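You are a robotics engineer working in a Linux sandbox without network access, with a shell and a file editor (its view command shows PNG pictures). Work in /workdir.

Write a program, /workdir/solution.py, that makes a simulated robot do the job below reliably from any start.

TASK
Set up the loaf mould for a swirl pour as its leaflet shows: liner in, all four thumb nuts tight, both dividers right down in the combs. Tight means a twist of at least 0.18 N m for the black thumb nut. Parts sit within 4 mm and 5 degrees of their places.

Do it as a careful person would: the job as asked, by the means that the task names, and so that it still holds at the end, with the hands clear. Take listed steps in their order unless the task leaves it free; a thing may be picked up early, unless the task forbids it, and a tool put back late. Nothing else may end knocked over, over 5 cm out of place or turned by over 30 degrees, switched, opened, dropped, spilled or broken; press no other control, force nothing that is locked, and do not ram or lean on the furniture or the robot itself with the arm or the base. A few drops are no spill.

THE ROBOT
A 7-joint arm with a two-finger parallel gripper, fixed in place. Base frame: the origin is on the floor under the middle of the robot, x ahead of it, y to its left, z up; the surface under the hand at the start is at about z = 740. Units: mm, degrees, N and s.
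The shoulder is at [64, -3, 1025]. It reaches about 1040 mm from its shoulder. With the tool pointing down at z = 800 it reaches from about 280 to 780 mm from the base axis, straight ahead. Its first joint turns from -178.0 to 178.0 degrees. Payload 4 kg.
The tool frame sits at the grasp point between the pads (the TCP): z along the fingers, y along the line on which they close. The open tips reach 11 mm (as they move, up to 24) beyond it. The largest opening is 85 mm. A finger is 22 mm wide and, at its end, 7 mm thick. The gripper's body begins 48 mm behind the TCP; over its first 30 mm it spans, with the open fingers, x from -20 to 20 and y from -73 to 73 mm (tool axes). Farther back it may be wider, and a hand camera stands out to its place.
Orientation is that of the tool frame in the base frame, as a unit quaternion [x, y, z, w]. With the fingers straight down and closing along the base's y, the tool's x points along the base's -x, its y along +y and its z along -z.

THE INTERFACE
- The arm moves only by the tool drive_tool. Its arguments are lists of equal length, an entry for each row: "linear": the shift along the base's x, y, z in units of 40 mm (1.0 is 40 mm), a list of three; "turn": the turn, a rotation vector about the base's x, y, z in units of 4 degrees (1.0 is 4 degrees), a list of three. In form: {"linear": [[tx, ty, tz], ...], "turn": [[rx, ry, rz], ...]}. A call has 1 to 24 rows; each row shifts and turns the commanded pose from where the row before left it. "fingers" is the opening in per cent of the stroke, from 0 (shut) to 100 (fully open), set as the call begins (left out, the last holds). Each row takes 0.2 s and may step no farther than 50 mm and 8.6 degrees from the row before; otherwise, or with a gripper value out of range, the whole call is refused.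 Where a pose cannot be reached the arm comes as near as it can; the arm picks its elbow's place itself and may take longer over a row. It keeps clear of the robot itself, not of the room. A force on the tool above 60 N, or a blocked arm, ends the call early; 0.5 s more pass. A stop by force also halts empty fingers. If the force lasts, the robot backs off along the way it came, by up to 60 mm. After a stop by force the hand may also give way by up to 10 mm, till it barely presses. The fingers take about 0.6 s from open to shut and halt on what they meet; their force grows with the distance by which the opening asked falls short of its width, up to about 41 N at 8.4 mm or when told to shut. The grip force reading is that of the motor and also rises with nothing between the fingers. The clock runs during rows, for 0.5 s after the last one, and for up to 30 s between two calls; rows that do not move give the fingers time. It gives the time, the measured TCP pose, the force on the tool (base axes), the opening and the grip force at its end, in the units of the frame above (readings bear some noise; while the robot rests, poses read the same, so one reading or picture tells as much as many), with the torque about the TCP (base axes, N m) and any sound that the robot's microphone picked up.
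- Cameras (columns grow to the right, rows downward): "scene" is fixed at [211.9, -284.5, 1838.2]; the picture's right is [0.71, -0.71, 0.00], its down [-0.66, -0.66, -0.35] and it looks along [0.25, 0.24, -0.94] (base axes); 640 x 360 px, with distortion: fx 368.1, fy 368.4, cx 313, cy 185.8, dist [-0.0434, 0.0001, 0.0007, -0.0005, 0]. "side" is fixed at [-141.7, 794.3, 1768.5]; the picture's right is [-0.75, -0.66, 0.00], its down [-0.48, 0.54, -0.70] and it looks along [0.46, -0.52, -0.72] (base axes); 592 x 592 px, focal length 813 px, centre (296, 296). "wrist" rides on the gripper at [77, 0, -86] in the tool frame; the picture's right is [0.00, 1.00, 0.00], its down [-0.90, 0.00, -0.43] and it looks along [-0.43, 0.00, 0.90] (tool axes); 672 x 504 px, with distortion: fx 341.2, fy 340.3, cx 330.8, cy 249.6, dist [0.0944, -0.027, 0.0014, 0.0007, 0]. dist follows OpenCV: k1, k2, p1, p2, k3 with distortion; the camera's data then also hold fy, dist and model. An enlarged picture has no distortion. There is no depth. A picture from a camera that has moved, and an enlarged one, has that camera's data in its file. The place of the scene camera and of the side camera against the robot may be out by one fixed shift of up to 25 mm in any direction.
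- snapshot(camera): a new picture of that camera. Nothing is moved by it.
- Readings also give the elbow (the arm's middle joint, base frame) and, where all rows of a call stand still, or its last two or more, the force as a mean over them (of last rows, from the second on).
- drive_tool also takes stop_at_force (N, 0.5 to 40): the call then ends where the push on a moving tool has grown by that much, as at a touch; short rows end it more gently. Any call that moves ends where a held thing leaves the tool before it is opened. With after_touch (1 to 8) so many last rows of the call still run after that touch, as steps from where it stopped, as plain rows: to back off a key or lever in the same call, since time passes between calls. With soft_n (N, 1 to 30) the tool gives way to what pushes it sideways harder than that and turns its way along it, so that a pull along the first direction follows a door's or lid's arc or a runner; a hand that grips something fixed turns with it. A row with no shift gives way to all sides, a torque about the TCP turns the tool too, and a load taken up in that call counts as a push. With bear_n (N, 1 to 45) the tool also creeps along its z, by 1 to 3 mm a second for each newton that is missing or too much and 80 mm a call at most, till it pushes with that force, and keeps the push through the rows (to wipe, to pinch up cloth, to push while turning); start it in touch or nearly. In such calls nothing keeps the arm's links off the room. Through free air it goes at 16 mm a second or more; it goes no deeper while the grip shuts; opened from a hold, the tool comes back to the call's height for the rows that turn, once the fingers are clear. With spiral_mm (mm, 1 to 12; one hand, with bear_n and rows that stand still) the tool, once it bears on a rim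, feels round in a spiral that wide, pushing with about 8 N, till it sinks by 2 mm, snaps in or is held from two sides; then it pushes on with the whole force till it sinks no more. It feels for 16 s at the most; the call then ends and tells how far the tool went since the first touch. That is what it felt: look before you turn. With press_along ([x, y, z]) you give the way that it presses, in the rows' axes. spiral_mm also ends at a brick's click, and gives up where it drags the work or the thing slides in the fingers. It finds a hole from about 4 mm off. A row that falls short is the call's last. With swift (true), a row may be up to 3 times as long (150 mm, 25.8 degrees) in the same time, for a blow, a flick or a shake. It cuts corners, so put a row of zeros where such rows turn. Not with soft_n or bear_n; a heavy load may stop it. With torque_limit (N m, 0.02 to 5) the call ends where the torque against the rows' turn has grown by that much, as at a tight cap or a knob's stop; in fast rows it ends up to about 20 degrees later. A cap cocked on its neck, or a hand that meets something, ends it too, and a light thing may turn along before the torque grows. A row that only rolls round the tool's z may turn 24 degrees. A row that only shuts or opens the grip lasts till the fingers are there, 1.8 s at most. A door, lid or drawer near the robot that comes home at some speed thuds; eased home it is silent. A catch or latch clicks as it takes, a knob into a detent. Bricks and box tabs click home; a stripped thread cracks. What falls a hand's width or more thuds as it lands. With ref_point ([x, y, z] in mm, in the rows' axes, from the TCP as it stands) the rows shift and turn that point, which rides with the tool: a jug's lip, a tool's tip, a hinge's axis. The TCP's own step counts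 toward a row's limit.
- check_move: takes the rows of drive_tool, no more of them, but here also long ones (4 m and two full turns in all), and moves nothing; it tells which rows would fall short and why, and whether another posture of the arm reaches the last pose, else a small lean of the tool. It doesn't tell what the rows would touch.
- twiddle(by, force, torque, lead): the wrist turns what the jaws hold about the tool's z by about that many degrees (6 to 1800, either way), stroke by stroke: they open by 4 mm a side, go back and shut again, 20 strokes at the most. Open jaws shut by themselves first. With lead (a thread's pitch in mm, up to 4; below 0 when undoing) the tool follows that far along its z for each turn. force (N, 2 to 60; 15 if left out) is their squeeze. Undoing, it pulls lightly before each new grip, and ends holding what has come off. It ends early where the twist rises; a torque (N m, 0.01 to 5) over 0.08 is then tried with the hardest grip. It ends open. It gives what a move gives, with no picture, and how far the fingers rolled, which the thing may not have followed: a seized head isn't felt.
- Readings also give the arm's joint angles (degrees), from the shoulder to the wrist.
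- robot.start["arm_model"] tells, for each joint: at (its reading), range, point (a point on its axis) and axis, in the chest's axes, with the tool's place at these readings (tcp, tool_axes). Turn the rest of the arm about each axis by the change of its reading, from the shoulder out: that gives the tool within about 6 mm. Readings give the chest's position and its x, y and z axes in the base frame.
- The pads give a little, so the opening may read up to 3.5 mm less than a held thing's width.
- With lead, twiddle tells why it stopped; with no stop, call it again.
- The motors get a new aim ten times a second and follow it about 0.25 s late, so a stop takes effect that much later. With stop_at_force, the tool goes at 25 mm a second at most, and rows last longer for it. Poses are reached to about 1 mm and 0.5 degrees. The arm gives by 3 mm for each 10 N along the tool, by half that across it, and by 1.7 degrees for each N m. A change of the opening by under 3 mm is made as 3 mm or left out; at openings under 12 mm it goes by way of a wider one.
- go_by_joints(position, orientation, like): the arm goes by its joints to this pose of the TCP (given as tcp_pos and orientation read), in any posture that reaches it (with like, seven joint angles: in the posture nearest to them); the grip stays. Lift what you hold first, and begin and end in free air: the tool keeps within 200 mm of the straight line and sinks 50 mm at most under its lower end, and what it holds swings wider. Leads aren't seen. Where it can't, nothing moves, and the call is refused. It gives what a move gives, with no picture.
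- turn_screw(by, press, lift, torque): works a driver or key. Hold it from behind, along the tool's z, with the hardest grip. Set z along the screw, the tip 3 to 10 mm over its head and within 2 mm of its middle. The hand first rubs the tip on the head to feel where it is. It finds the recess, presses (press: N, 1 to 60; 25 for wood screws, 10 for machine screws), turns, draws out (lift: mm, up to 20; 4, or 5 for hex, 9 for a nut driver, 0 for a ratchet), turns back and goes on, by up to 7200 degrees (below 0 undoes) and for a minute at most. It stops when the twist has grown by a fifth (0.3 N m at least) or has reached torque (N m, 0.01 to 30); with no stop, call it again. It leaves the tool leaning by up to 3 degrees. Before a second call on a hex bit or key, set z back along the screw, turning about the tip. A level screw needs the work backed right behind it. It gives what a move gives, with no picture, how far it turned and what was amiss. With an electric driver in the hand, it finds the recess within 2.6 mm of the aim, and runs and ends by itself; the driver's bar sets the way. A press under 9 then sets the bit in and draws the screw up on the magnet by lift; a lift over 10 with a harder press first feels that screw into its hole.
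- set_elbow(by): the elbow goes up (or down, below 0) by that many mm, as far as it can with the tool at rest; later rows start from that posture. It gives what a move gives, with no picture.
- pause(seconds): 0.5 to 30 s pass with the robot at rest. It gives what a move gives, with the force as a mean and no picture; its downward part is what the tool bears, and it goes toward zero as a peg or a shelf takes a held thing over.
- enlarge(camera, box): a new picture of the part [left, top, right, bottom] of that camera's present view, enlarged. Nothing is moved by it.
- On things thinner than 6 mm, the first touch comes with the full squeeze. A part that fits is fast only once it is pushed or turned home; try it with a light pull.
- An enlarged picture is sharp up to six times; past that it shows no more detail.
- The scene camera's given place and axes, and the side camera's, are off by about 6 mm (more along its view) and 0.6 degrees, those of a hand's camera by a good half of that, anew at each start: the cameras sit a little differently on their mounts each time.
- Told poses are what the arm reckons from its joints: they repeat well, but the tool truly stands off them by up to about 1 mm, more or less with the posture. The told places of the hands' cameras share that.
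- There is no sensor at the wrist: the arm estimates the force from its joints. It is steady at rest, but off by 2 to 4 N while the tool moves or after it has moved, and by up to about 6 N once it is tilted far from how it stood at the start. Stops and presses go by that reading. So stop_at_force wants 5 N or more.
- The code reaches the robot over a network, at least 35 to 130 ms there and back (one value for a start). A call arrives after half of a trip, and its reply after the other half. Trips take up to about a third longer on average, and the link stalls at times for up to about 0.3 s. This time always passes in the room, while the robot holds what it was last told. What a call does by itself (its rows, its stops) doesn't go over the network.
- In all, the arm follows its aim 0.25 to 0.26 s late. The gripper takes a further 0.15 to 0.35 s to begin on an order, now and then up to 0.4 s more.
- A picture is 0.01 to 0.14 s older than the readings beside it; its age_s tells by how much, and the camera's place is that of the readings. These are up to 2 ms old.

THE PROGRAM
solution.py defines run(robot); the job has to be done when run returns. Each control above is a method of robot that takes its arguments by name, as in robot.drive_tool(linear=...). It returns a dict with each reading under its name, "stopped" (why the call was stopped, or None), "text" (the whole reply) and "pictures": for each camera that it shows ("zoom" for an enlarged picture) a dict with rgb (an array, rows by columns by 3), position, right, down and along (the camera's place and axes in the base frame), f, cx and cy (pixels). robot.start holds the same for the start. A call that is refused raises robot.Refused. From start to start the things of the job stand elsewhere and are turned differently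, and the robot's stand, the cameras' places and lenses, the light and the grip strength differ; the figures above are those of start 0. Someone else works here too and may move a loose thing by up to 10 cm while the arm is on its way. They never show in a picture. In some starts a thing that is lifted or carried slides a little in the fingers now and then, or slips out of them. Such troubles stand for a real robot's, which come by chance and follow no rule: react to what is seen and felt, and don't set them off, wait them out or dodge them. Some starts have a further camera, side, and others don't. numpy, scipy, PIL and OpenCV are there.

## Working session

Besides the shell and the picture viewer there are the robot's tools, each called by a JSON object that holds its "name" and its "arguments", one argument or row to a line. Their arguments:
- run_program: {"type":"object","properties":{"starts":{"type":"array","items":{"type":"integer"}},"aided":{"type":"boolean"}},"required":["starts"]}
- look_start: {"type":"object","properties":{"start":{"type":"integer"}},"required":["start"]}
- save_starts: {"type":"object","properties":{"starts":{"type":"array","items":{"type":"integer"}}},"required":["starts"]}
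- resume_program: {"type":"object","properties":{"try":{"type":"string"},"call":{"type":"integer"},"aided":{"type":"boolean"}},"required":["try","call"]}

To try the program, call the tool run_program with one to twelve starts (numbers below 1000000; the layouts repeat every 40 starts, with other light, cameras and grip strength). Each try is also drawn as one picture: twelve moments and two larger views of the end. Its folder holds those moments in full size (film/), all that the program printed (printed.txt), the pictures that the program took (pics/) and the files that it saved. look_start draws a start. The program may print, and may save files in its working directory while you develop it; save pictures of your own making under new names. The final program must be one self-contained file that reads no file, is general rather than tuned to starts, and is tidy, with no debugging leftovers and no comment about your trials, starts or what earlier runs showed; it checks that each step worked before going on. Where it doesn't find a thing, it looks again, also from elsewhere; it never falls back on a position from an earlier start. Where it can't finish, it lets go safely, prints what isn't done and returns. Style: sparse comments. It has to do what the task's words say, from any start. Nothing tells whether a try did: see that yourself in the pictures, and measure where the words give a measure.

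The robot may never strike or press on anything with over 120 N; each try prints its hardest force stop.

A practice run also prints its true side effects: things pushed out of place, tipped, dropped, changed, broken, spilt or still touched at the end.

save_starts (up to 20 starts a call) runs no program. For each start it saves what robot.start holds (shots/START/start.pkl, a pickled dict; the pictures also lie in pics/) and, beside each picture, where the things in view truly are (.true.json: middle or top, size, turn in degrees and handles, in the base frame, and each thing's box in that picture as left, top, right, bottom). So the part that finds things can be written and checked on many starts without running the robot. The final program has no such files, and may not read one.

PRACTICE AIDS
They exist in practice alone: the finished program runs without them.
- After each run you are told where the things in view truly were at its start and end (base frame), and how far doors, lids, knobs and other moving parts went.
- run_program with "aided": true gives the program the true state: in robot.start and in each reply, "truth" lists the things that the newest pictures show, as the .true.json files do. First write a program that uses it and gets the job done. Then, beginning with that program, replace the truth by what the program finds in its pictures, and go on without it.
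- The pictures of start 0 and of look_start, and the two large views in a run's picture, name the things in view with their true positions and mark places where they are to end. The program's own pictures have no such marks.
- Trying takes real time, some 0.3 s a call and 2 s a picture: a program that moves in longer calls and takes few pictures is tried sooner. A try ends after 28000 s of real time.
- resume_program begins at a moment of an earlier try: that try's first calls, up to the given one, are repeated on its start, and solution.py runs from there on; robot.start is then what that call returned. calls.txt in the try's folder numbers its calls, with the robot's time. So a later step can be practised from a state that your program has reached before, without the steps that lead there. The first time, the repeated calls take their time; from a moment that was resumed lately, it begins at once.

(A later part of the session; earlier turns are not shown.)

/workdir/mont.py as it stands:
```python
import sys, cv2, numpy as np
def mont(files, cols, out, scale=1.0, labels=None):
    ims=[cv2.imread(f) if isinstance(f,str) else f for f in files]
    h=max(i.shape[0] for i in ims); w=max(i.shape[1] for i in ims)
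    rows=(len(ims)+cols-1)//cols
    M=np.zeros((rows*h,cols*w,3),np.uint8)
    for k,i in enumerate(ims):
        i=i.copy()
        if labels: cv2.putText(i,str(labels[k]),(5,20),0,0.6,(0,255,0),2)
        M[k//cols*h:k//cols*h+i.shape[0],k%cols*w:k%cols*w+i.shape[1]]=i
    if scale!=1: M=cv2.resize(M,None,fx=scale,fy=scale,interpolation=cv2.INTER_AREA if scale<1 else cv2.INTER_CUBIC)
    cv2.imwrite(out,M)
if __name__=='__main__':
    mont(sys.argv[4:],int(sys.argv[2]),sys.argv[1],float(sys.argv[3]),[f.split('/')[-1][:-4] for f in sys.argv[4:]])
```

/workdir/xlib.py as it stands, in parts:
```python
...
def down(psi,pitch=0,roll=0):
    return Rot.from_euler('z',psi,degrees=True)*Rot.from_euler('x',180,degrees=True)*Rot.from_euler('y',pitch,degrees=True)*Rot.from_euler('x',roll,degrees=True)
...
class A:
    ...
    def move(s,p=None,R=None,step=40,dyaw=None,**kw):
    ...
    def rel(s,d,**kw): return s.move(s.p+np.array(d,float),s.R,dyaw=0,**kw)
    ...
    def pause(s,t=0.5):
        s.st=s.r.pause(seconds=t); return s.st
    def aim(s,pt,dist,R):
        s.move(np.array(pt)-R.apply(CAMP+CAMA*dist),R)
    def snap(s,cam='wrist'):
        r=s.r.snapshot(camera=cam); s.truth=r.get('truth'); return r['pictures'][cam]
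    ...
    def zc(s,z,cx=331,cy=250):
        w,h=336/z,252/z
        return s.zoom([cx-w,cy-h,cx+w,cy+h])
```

View /workdir/v/a.png

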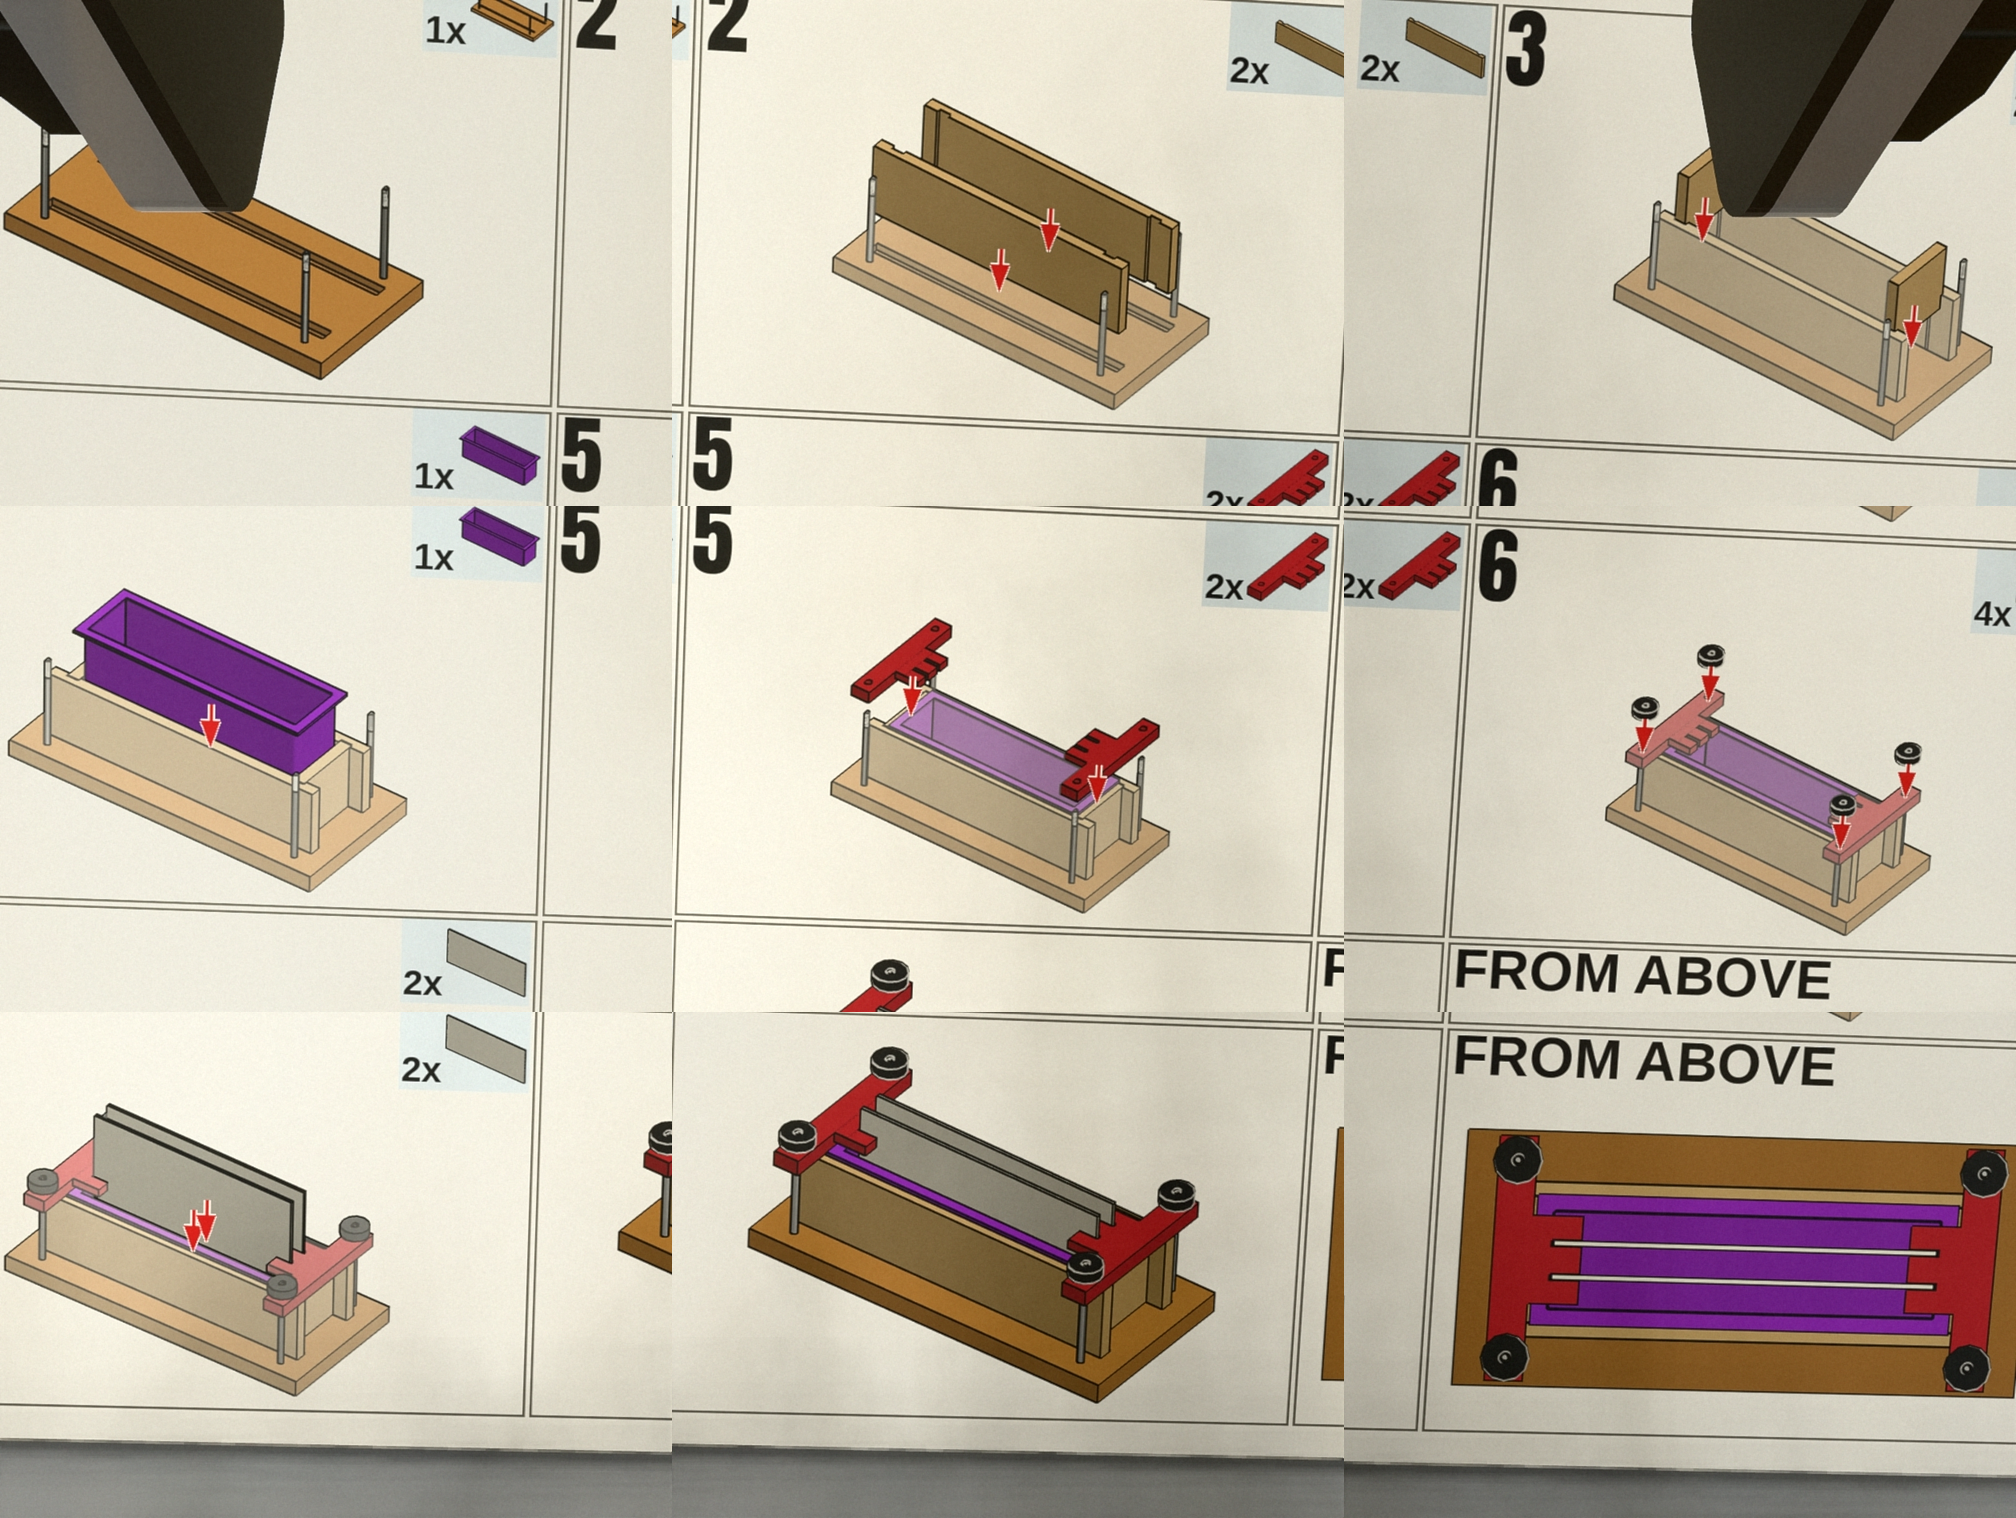

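View /workdir/v/b.png

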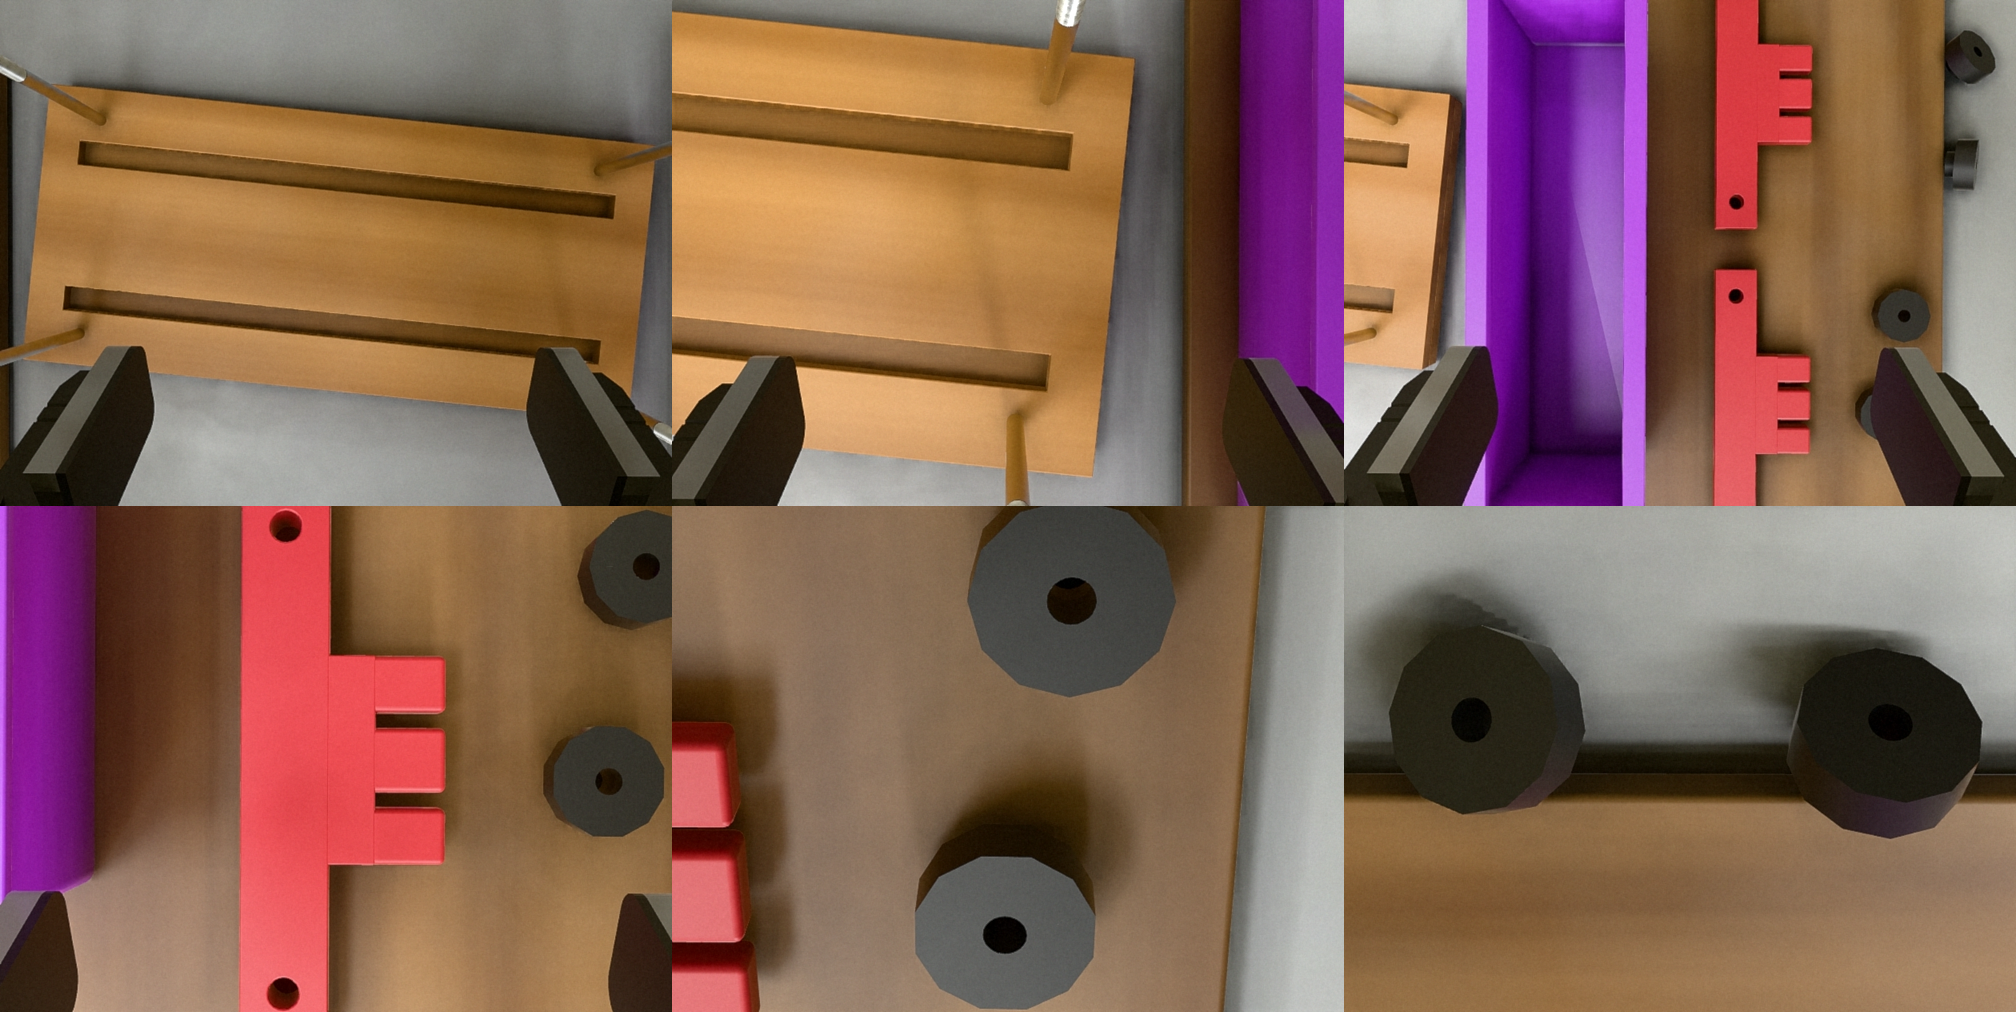

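View /workdir/v/c.png

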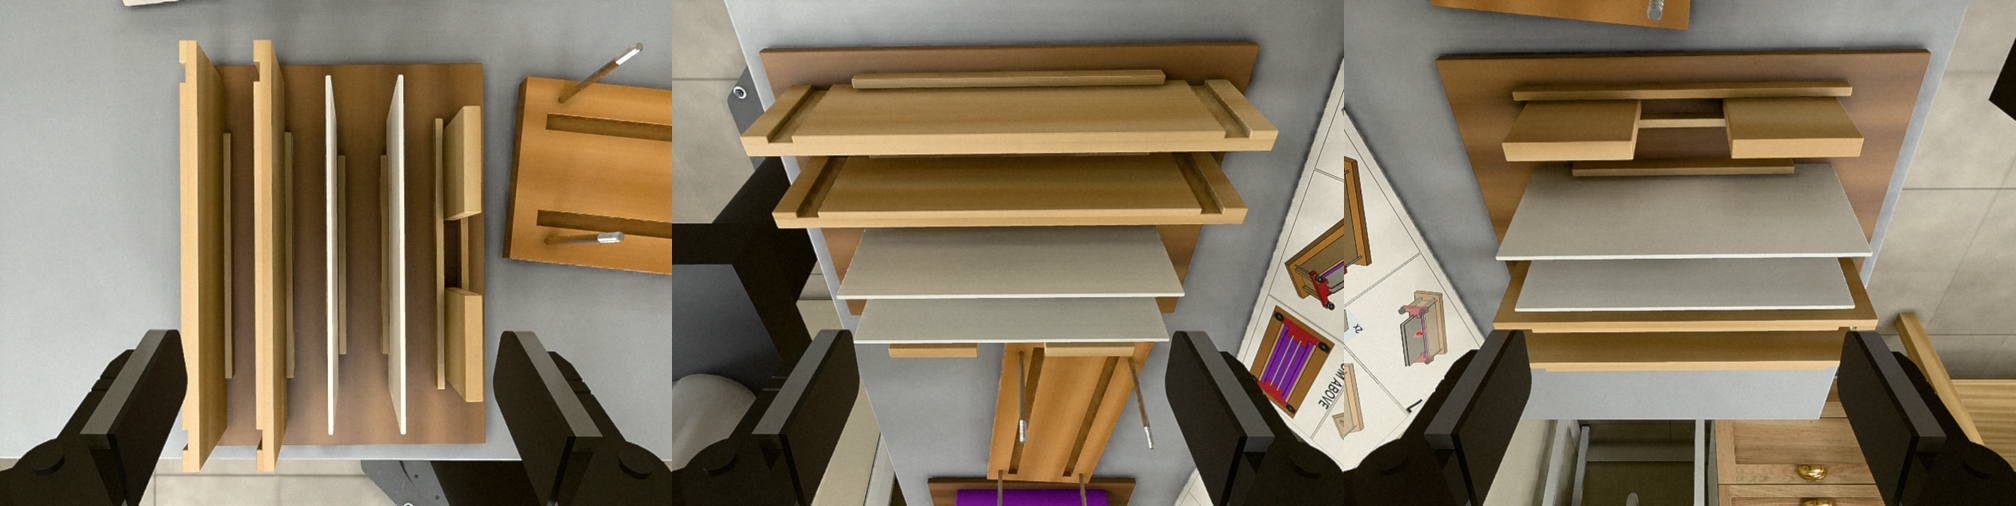

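```bash
cd /workdir; cat > vt.py <<'E'
import numpy as np, cv2, json
def load(path):
    j=json.load(open(path[:-4]+'.json'))
    j={k:(np.array(v,float) if isinstance(v,list) else v) for k,v in j.items()}
    j['rgb']=cv2.imread(path)[:,:,::-1].copy()
    return j
def proj(c,P):
    P=np.asarray(P,float)-c['position']
    z=P@c['along']; x=P@c['right']/z; y=P@c['down']/z
    if 'dist' in c:
        k1,k2,p1,p2,k3=c['dist']; r2=x*x+y*y; g=1+r2*(k1+r2*(k2+r2*k3))
        x,y=x*g+2*p1*x*y+p2*(r2+2*x*x),y*g+p1*(r2+2*y*y)+2*p2*x*y
    return np.stack([c['cx']+c['f']*x,c['cy']+c.get('fy',c['f'])*y],-1)
def ray(c,uv):
    uv=np.asarray(uv,float)
    K=np.array([[c['f'],0,c['cx']],[0,c.get('fy',c['f']),c['cy']],[0,0,1]])
    n=cv2.undistortPoints(uv.reshape(-1,1,2),K,c.get('dist',np.zeros(5))).reshape(uv.shape)
    return n[...,:1]*c['right']+n[...,1:]*c['down']+c['along']
def onz(c,uv,z):
    d=ray(c,uv); return c['position']+d*((z-c['position'][2])/d[...,2:])
def ortho(c,o,ex,ey,xr,yr,s,grid=10):
    xs=np.arange(xr[0],xr[1],1/s); ys=np.arange(yr[1],yr[0],-1/s)
    X,Y=np.meshgrid(xs,ys)
    P=np.array(o,float)+X[...,None]*np.array(ex)+Y[...,None]*np.array(ey)
    uv=proj(c,P).astype(np.float32)
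    im=cv2.remap(c['rgb'][:,:,::-1].copy(),uv[...,0],uv[...,1],cv2.INTER_CUBIC)
    if grid:
        for x in np.arange(np.ceil(xr[0]/grid)*grid,xr[1],grid):
            u=int(round((x-xr[0])*s)); cv2.line(im,(u,0),(u,8),(0,255,0),1); cv2.putText(im,f'{x:g}',(u-10,20),0,0.35,(0,255,0),1)
            for y in np.arange(np.ceil(yr[0]/grid)*grid,yr[1],grid):
                v=int(round((yr[1]-y)*s)); cv2.drawMarker(im,(u,v),(0,255,0),cv2.MARKER_CROSS,4,1)
        for y in np.arange(np.ceil(yr[0]/grid)*grid,yr[1],grid):
            v=int(round((yr[1]-y)*s)); cv2.putText(im,f'{y:g}',(0,v+4),0,0.35,(0,255,0),1)
    return im
def yawax(a):
    a=np.radians(a); return np.array([np.cos(a),np.sin(a),0]),np.array([-np.sin(a),np.cos(a),0])
def tri(obs):
    A=np.zeros((3,3));b=np.zeros(3)
    for c,uv in obs:
        d=ray(c,uv); d/=np.linalg.norm(d); M=np.eye(3)-np.outer(d,d); A+=M; b+=M@c['position']
    return np.linalg.solve(A,b)
E
python3 - <<'E'
from vt import *
from mont import mont
d='runs/004_start0/pics/'
ex,ey=yawax(-95)
a=ortho(load(d+'021_zoom.png'),[476,-32,758],ex,ey,(-180,180),(-90,90),5)
b=ortho(load(d+'026_zoom.png'),[476,-32,758],ex,ey,(0,180),(-90,90),5)
ex,ey=yawax(-90)
c=ortho(load(d+'035_zoom.png'),[369,-373,765],ex,ey,(-40,40),(-80,80),5.6)
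cv2.imwrite('v/a.png',a); mont([b,c],2,'v/b.png')
E
```

```text
(no output)
```

View /workdir/v/a.png

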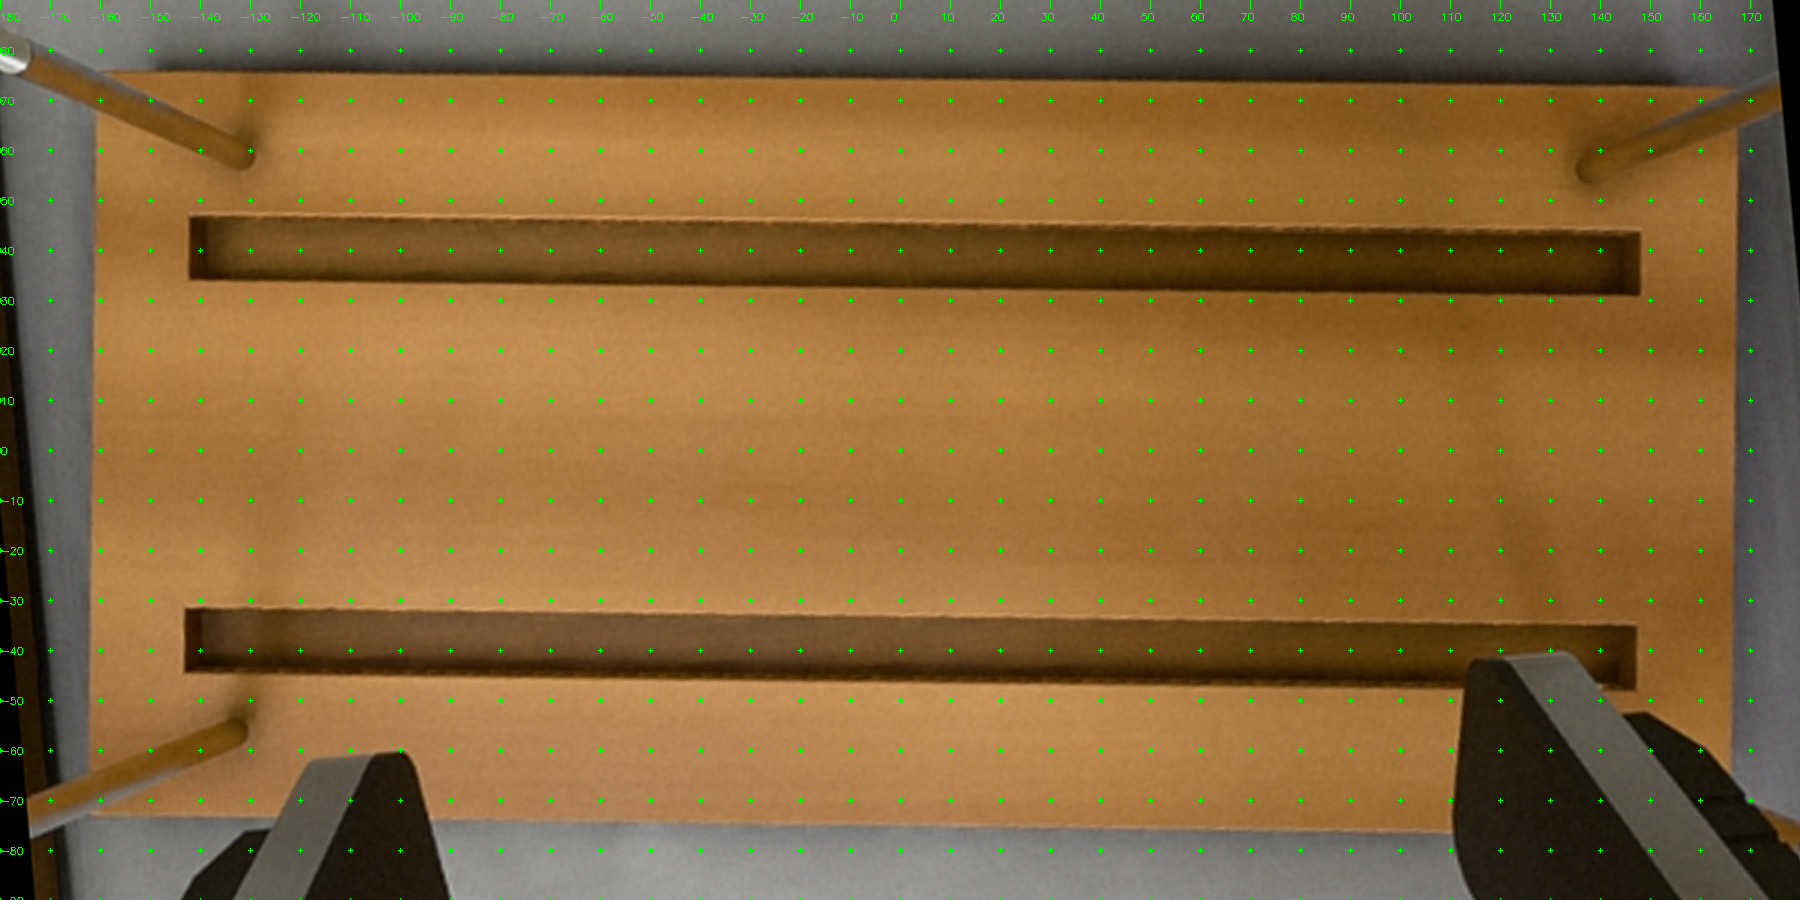

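View /workdir/v/b.png

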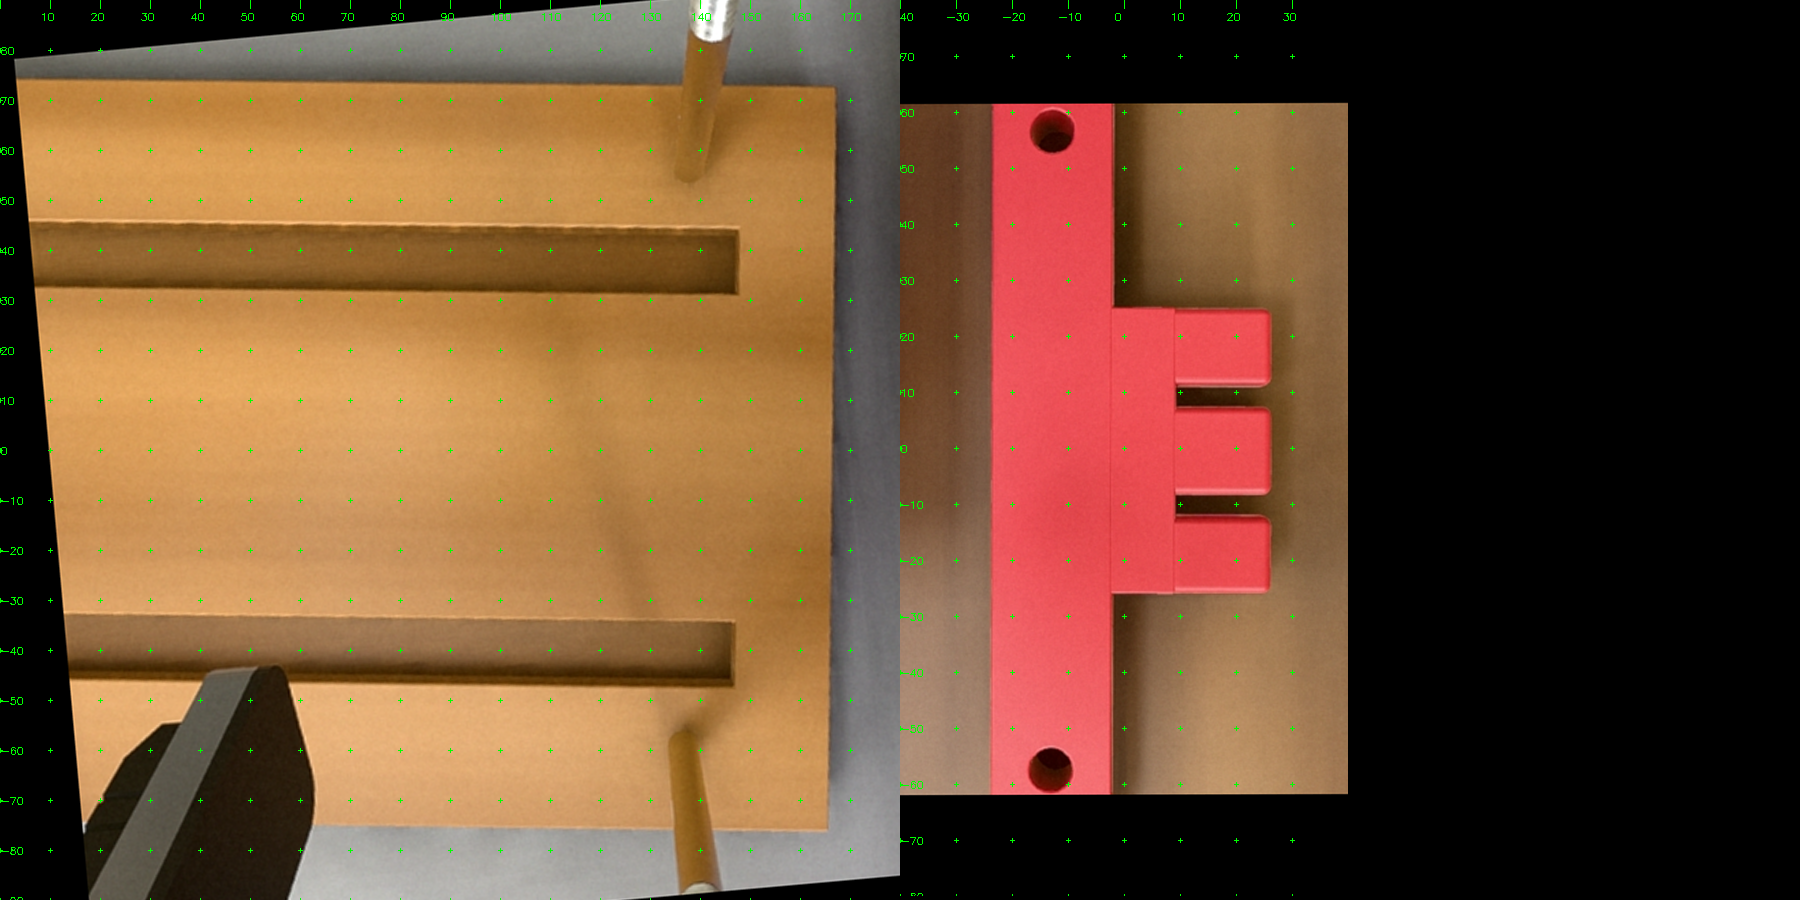

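```bash
cd /workdir; python3 - <<'E'
import pickle,numpy as np
from scipy.spatial.transform import Rotation as Rot
np.set_printoptions(precision=3,suppress=True,linewidth=200)
for s in range(0,40,3):
    d=pickle.load(open(f'shots/{s}/start.pkl','rb'))
    m=d['arm_model']; P=np.array(m['point']); w=d['pictures']['wrist']; sc=d['pictures']['scene']
    R=Rot.from_quat(d['orientation']).inv()
    print(s,P[0],P[1],np.linalg.norm(P[3]-P[1]).round(1),np.linalg.norm(P[5]-P[3]).round(1),np.linalg.norm(m['tcp']-P[5]).round(1),R.apply(w['position']-d['tcp_pos']),R.apply(w['along']),w['rgb'].shape,w['f'],w['cx'],w['cy'],w['dist'][:2],sc['position'],sc['f'],sc['rgb'].shape)
from mont import mont
mont([f'shots/{i}/pics/000_wrist.png' for i in (1,4,8,14,23,26,30,35,38)],3,'v/a.png',0.8,(1,4,8,14,23,26,30,35,38))
E
```

```text
0 [  60.     0.  -128.4] [64.2 -3.4  0. ] 420.7 314.5 309.5 [ 76.1  -0.8 -86.5] [-0.43   0.     0.903] (504, 672, 3) 341.2 330.8 249.6 [ 0.094 -0.027] [ 211.9 -284.5 1838.2] 368.1 (360, 640, 3)
3 [  60.     0.  -128.4] [57.6 -4.8  0. ] 420.8 314.4 309.5 [ 76.2   0.2 -86.2] [-0.43   0.     0.903] (504, 672, 3) 341.2 330.8 249.6 [ 0.094 -0.027] [ 244.6  -68.1 1842.8] 476.2 (360, 640, 3)
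6 [  60.     0.  -128.4] [60.4 -5.4  0. ] 420.8 314.3 309.5 [ 76.3   0.2 -86.3] [-0.43  -0.001  0.903] (504, 672, 3) 341.2 330.8 249.6 [ 0.094 -0.027] [ 249.1  -79.7 1855.8] 476.2 (360, 640, 3)
9 [  60.     0.  -128.4] [57.7 -4.8  0. ] 420.8 314.4 309.5 [ 76.726  -0.388 -86.554] [-0.432 -0.003  0.902] (504, 672, 3) 341.2 330.8 249.6 [ 0.094 -0.027] [ 690.7    8.3 1845.1] 396.3 (360, 640, 3)
12 [  60.     0.  -128.4] [62.6 -4.7  0. ] 420.8 314.5 309.5 [ 76.2   0.6 -86.2] [-0.429  0.001  0.903] (504, 672, 3) 341.2 330.8 249.6 [ 0.094 -0.027] [ 305.6  -37.5 1830.6] 476.2 (360, 640, 3)
15 [  60.     0.  -128.4] [57.1 -4.5  0. ] 420.8 314.5 309.5 [ 76.7   0.5 -86.3] [-0.43  -0.     0.903] (504, 672, 3) 341.2 330.8 249.6 [ 0.094 -0.027] [ 263.6 -337.5 1808.7] 365.0 (360, 640, 3)
18 [  60.     0.  -128.4] [62.1 -5.   0. ] 420.7 314.4 309.5 [ 76.427   0.4   -86.553] [-0.43   0.001  0.903] (504, 672, 3) 341.2 330.8 249.6 [ 0.094 -0.027] [ 110.1 -271.4 1806.9] 362.9 (360, 640, 3)
21 [  60.     0.  -128.4] [57.  -4.4  0. ] 420.8 314.4 309.5 [ 77.    0.5 -86.3] [-0.43   0.001  0.903] (504, 672, 3) 341.2 330.8 249.6 [ 0.094 -0.027] [  87.9  143.6 2170.3] 476.2 (360, 640, 3)
24 [  60.     0.  -128.4] [56.7 -4.3  0. ] 420.8 314.4 309.5 [ 76.901  -0.546 -86.1  ] [-0.43   0.001  0.903] (504, 672, 3) 341.2 330.8 249.6 [ 0.094 -0.027] [ 315.1  144.7 1810.7] 392.3 (360, 640, 3)
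27 [  60.     0.  -128.4] [56.4  4.   0. ] 420.8 314.4 309.5 [ 77.2   0.4 -86.3] [-0.431  0.001  0.902] (504, 672, 3) 341.2 330.8 249.6 [ 0.094 -0.027] [ 320.2   57.3 1824. ] 420.2 (360, 640, 3)
30 [  60.     0.  -128.4] [58.2 -5.1  0. ] 420.8 314.4 309.5 [ 76.4   0.4 -86.4] [-0.431 -0.002  0.902] (504, 672, 3) 341.2 330.8 249.6 [ 0.094 -0.027] [ -78.3  -86.4 2128.8] 476.2 (360, 640, 3)
33 [  60.     0.  -128.4] [60.1 -5.4  0. ] 420.8 314.4 309.5 [ 77.   -0.5 -86. ] [-0.429 -0.     0.903] (504, 672, 3) 341.2 330.8 249.6 [ 0.094 -0.027] [ 496.9 -234.6 1839.2] 311.1 (360, 640, 3)
36 [  60.     0.  -128.4] [60.3 -5.4  0. ] 420.8 314.4 309.5 [ 76.228  -0.5   -86.253] [-0.43  -0.     0.903] (504, 672, 3) 341.2 330.8 249.6 [ 0.094 -0.027] [ 198.9 -457.5 2133.6] 402.1 (360, 640, 3)
39 [  60.     0.  -128.4] [64.3 -3.2  0. ] 420.7 314.4 309.5 [ 76.428   0.3   -86.153] [-0.43   0.001  0.903] (504, 672, 3) 341.2 330.8 249.6 [ 0.094 -0.027] [ 118.4 -163.5 1786.2] 398.1 (360, 640, 3)
```

View /workdir/v/a.png

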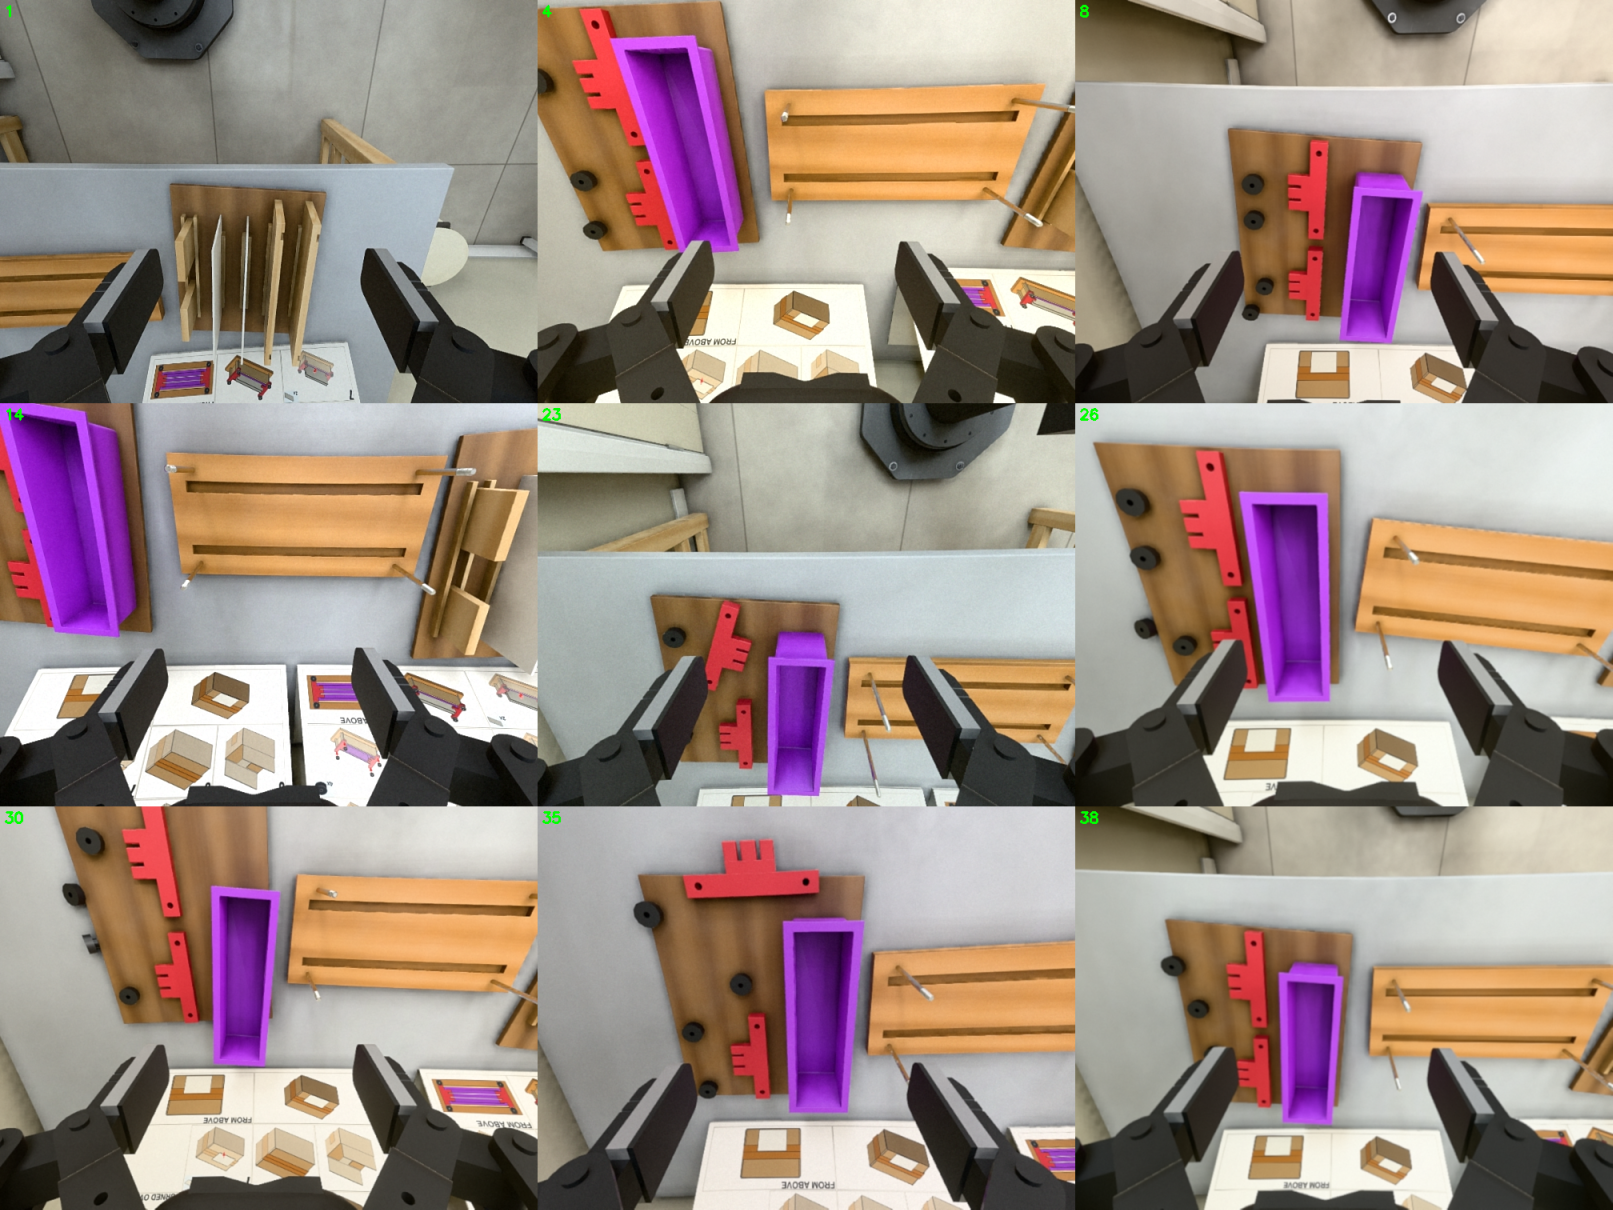

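```bash
cd /workdir; cat > e2.py <<'E'
def run(robot):
    a=A(robot); log=[]
    T=robot.start['truth']
    def get(n): return [np.array(t['centre']) for t in T if t['name']==n]
    def shot(tag,z=None):
        a.pause(0.5); st={k:v for k,v in a.st.items() if k not in('pictures','truth')}
        p=a.snap(); log.append((tag,st,p))
        R=Rot.from_quat(st['orientation']).inv()
        print(tag,R.apply(p['position']-st['tcp_pos']),R.apply(p['along'])*1000,R.apply(p['right'])*1000,np.array(st['tcp_pos'])-a.p,st['joint angles'])
        if z: log.append((tag+'z',st,a.zc(z)))
    a.rel([0,0,1100-a.p[2]])
    a.move([440,-60,1150],down(0,25.5)); shot('over')
    b=get('grooved mould base')[0]; b[2]=758
    for psi in (0,-90,-160,90):
        a.move(b+[0,0,190],down(psi)); shot(f'b{psi}',2 if psi==0 else None)
    a.aim(b,300,down(0,25.5)); shot('btop',1.4)
    a.aim(b,300,down(0,50)); shot('bt50')
    a.aim(b,300,down(0,15,25)); shot('br25')
    a.aim(b,300,down(0,15,-25)); shot('br-25')
    r=np.mean(get('swirl divider'),0)+[0,20,0]
    a.move(r+[-30,0,250],down(0,25.5)); shot('rack')
    a.move(r+[0,60,170],down(0,0)); shot('rack2')
    a.move(r+[0,-60,170],down(0,15,10)); shot('rack3')
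    f=get('purple mould liner')[0]+[0,-100,0]
    a.move(f+[-40,0,230],down(0,25.5)); shot('fit')
    a.move(f+[-40,60,140],down(-30,15)); shot('fit2')
    a.move(f+[-60,-40,140],down(-90,25)); shot('fit3')
    pickle.dump((log,T),open('log.pkl','wb'))
E
cat xlib.py e2.py > solution.py
```

```text
(no output)
```

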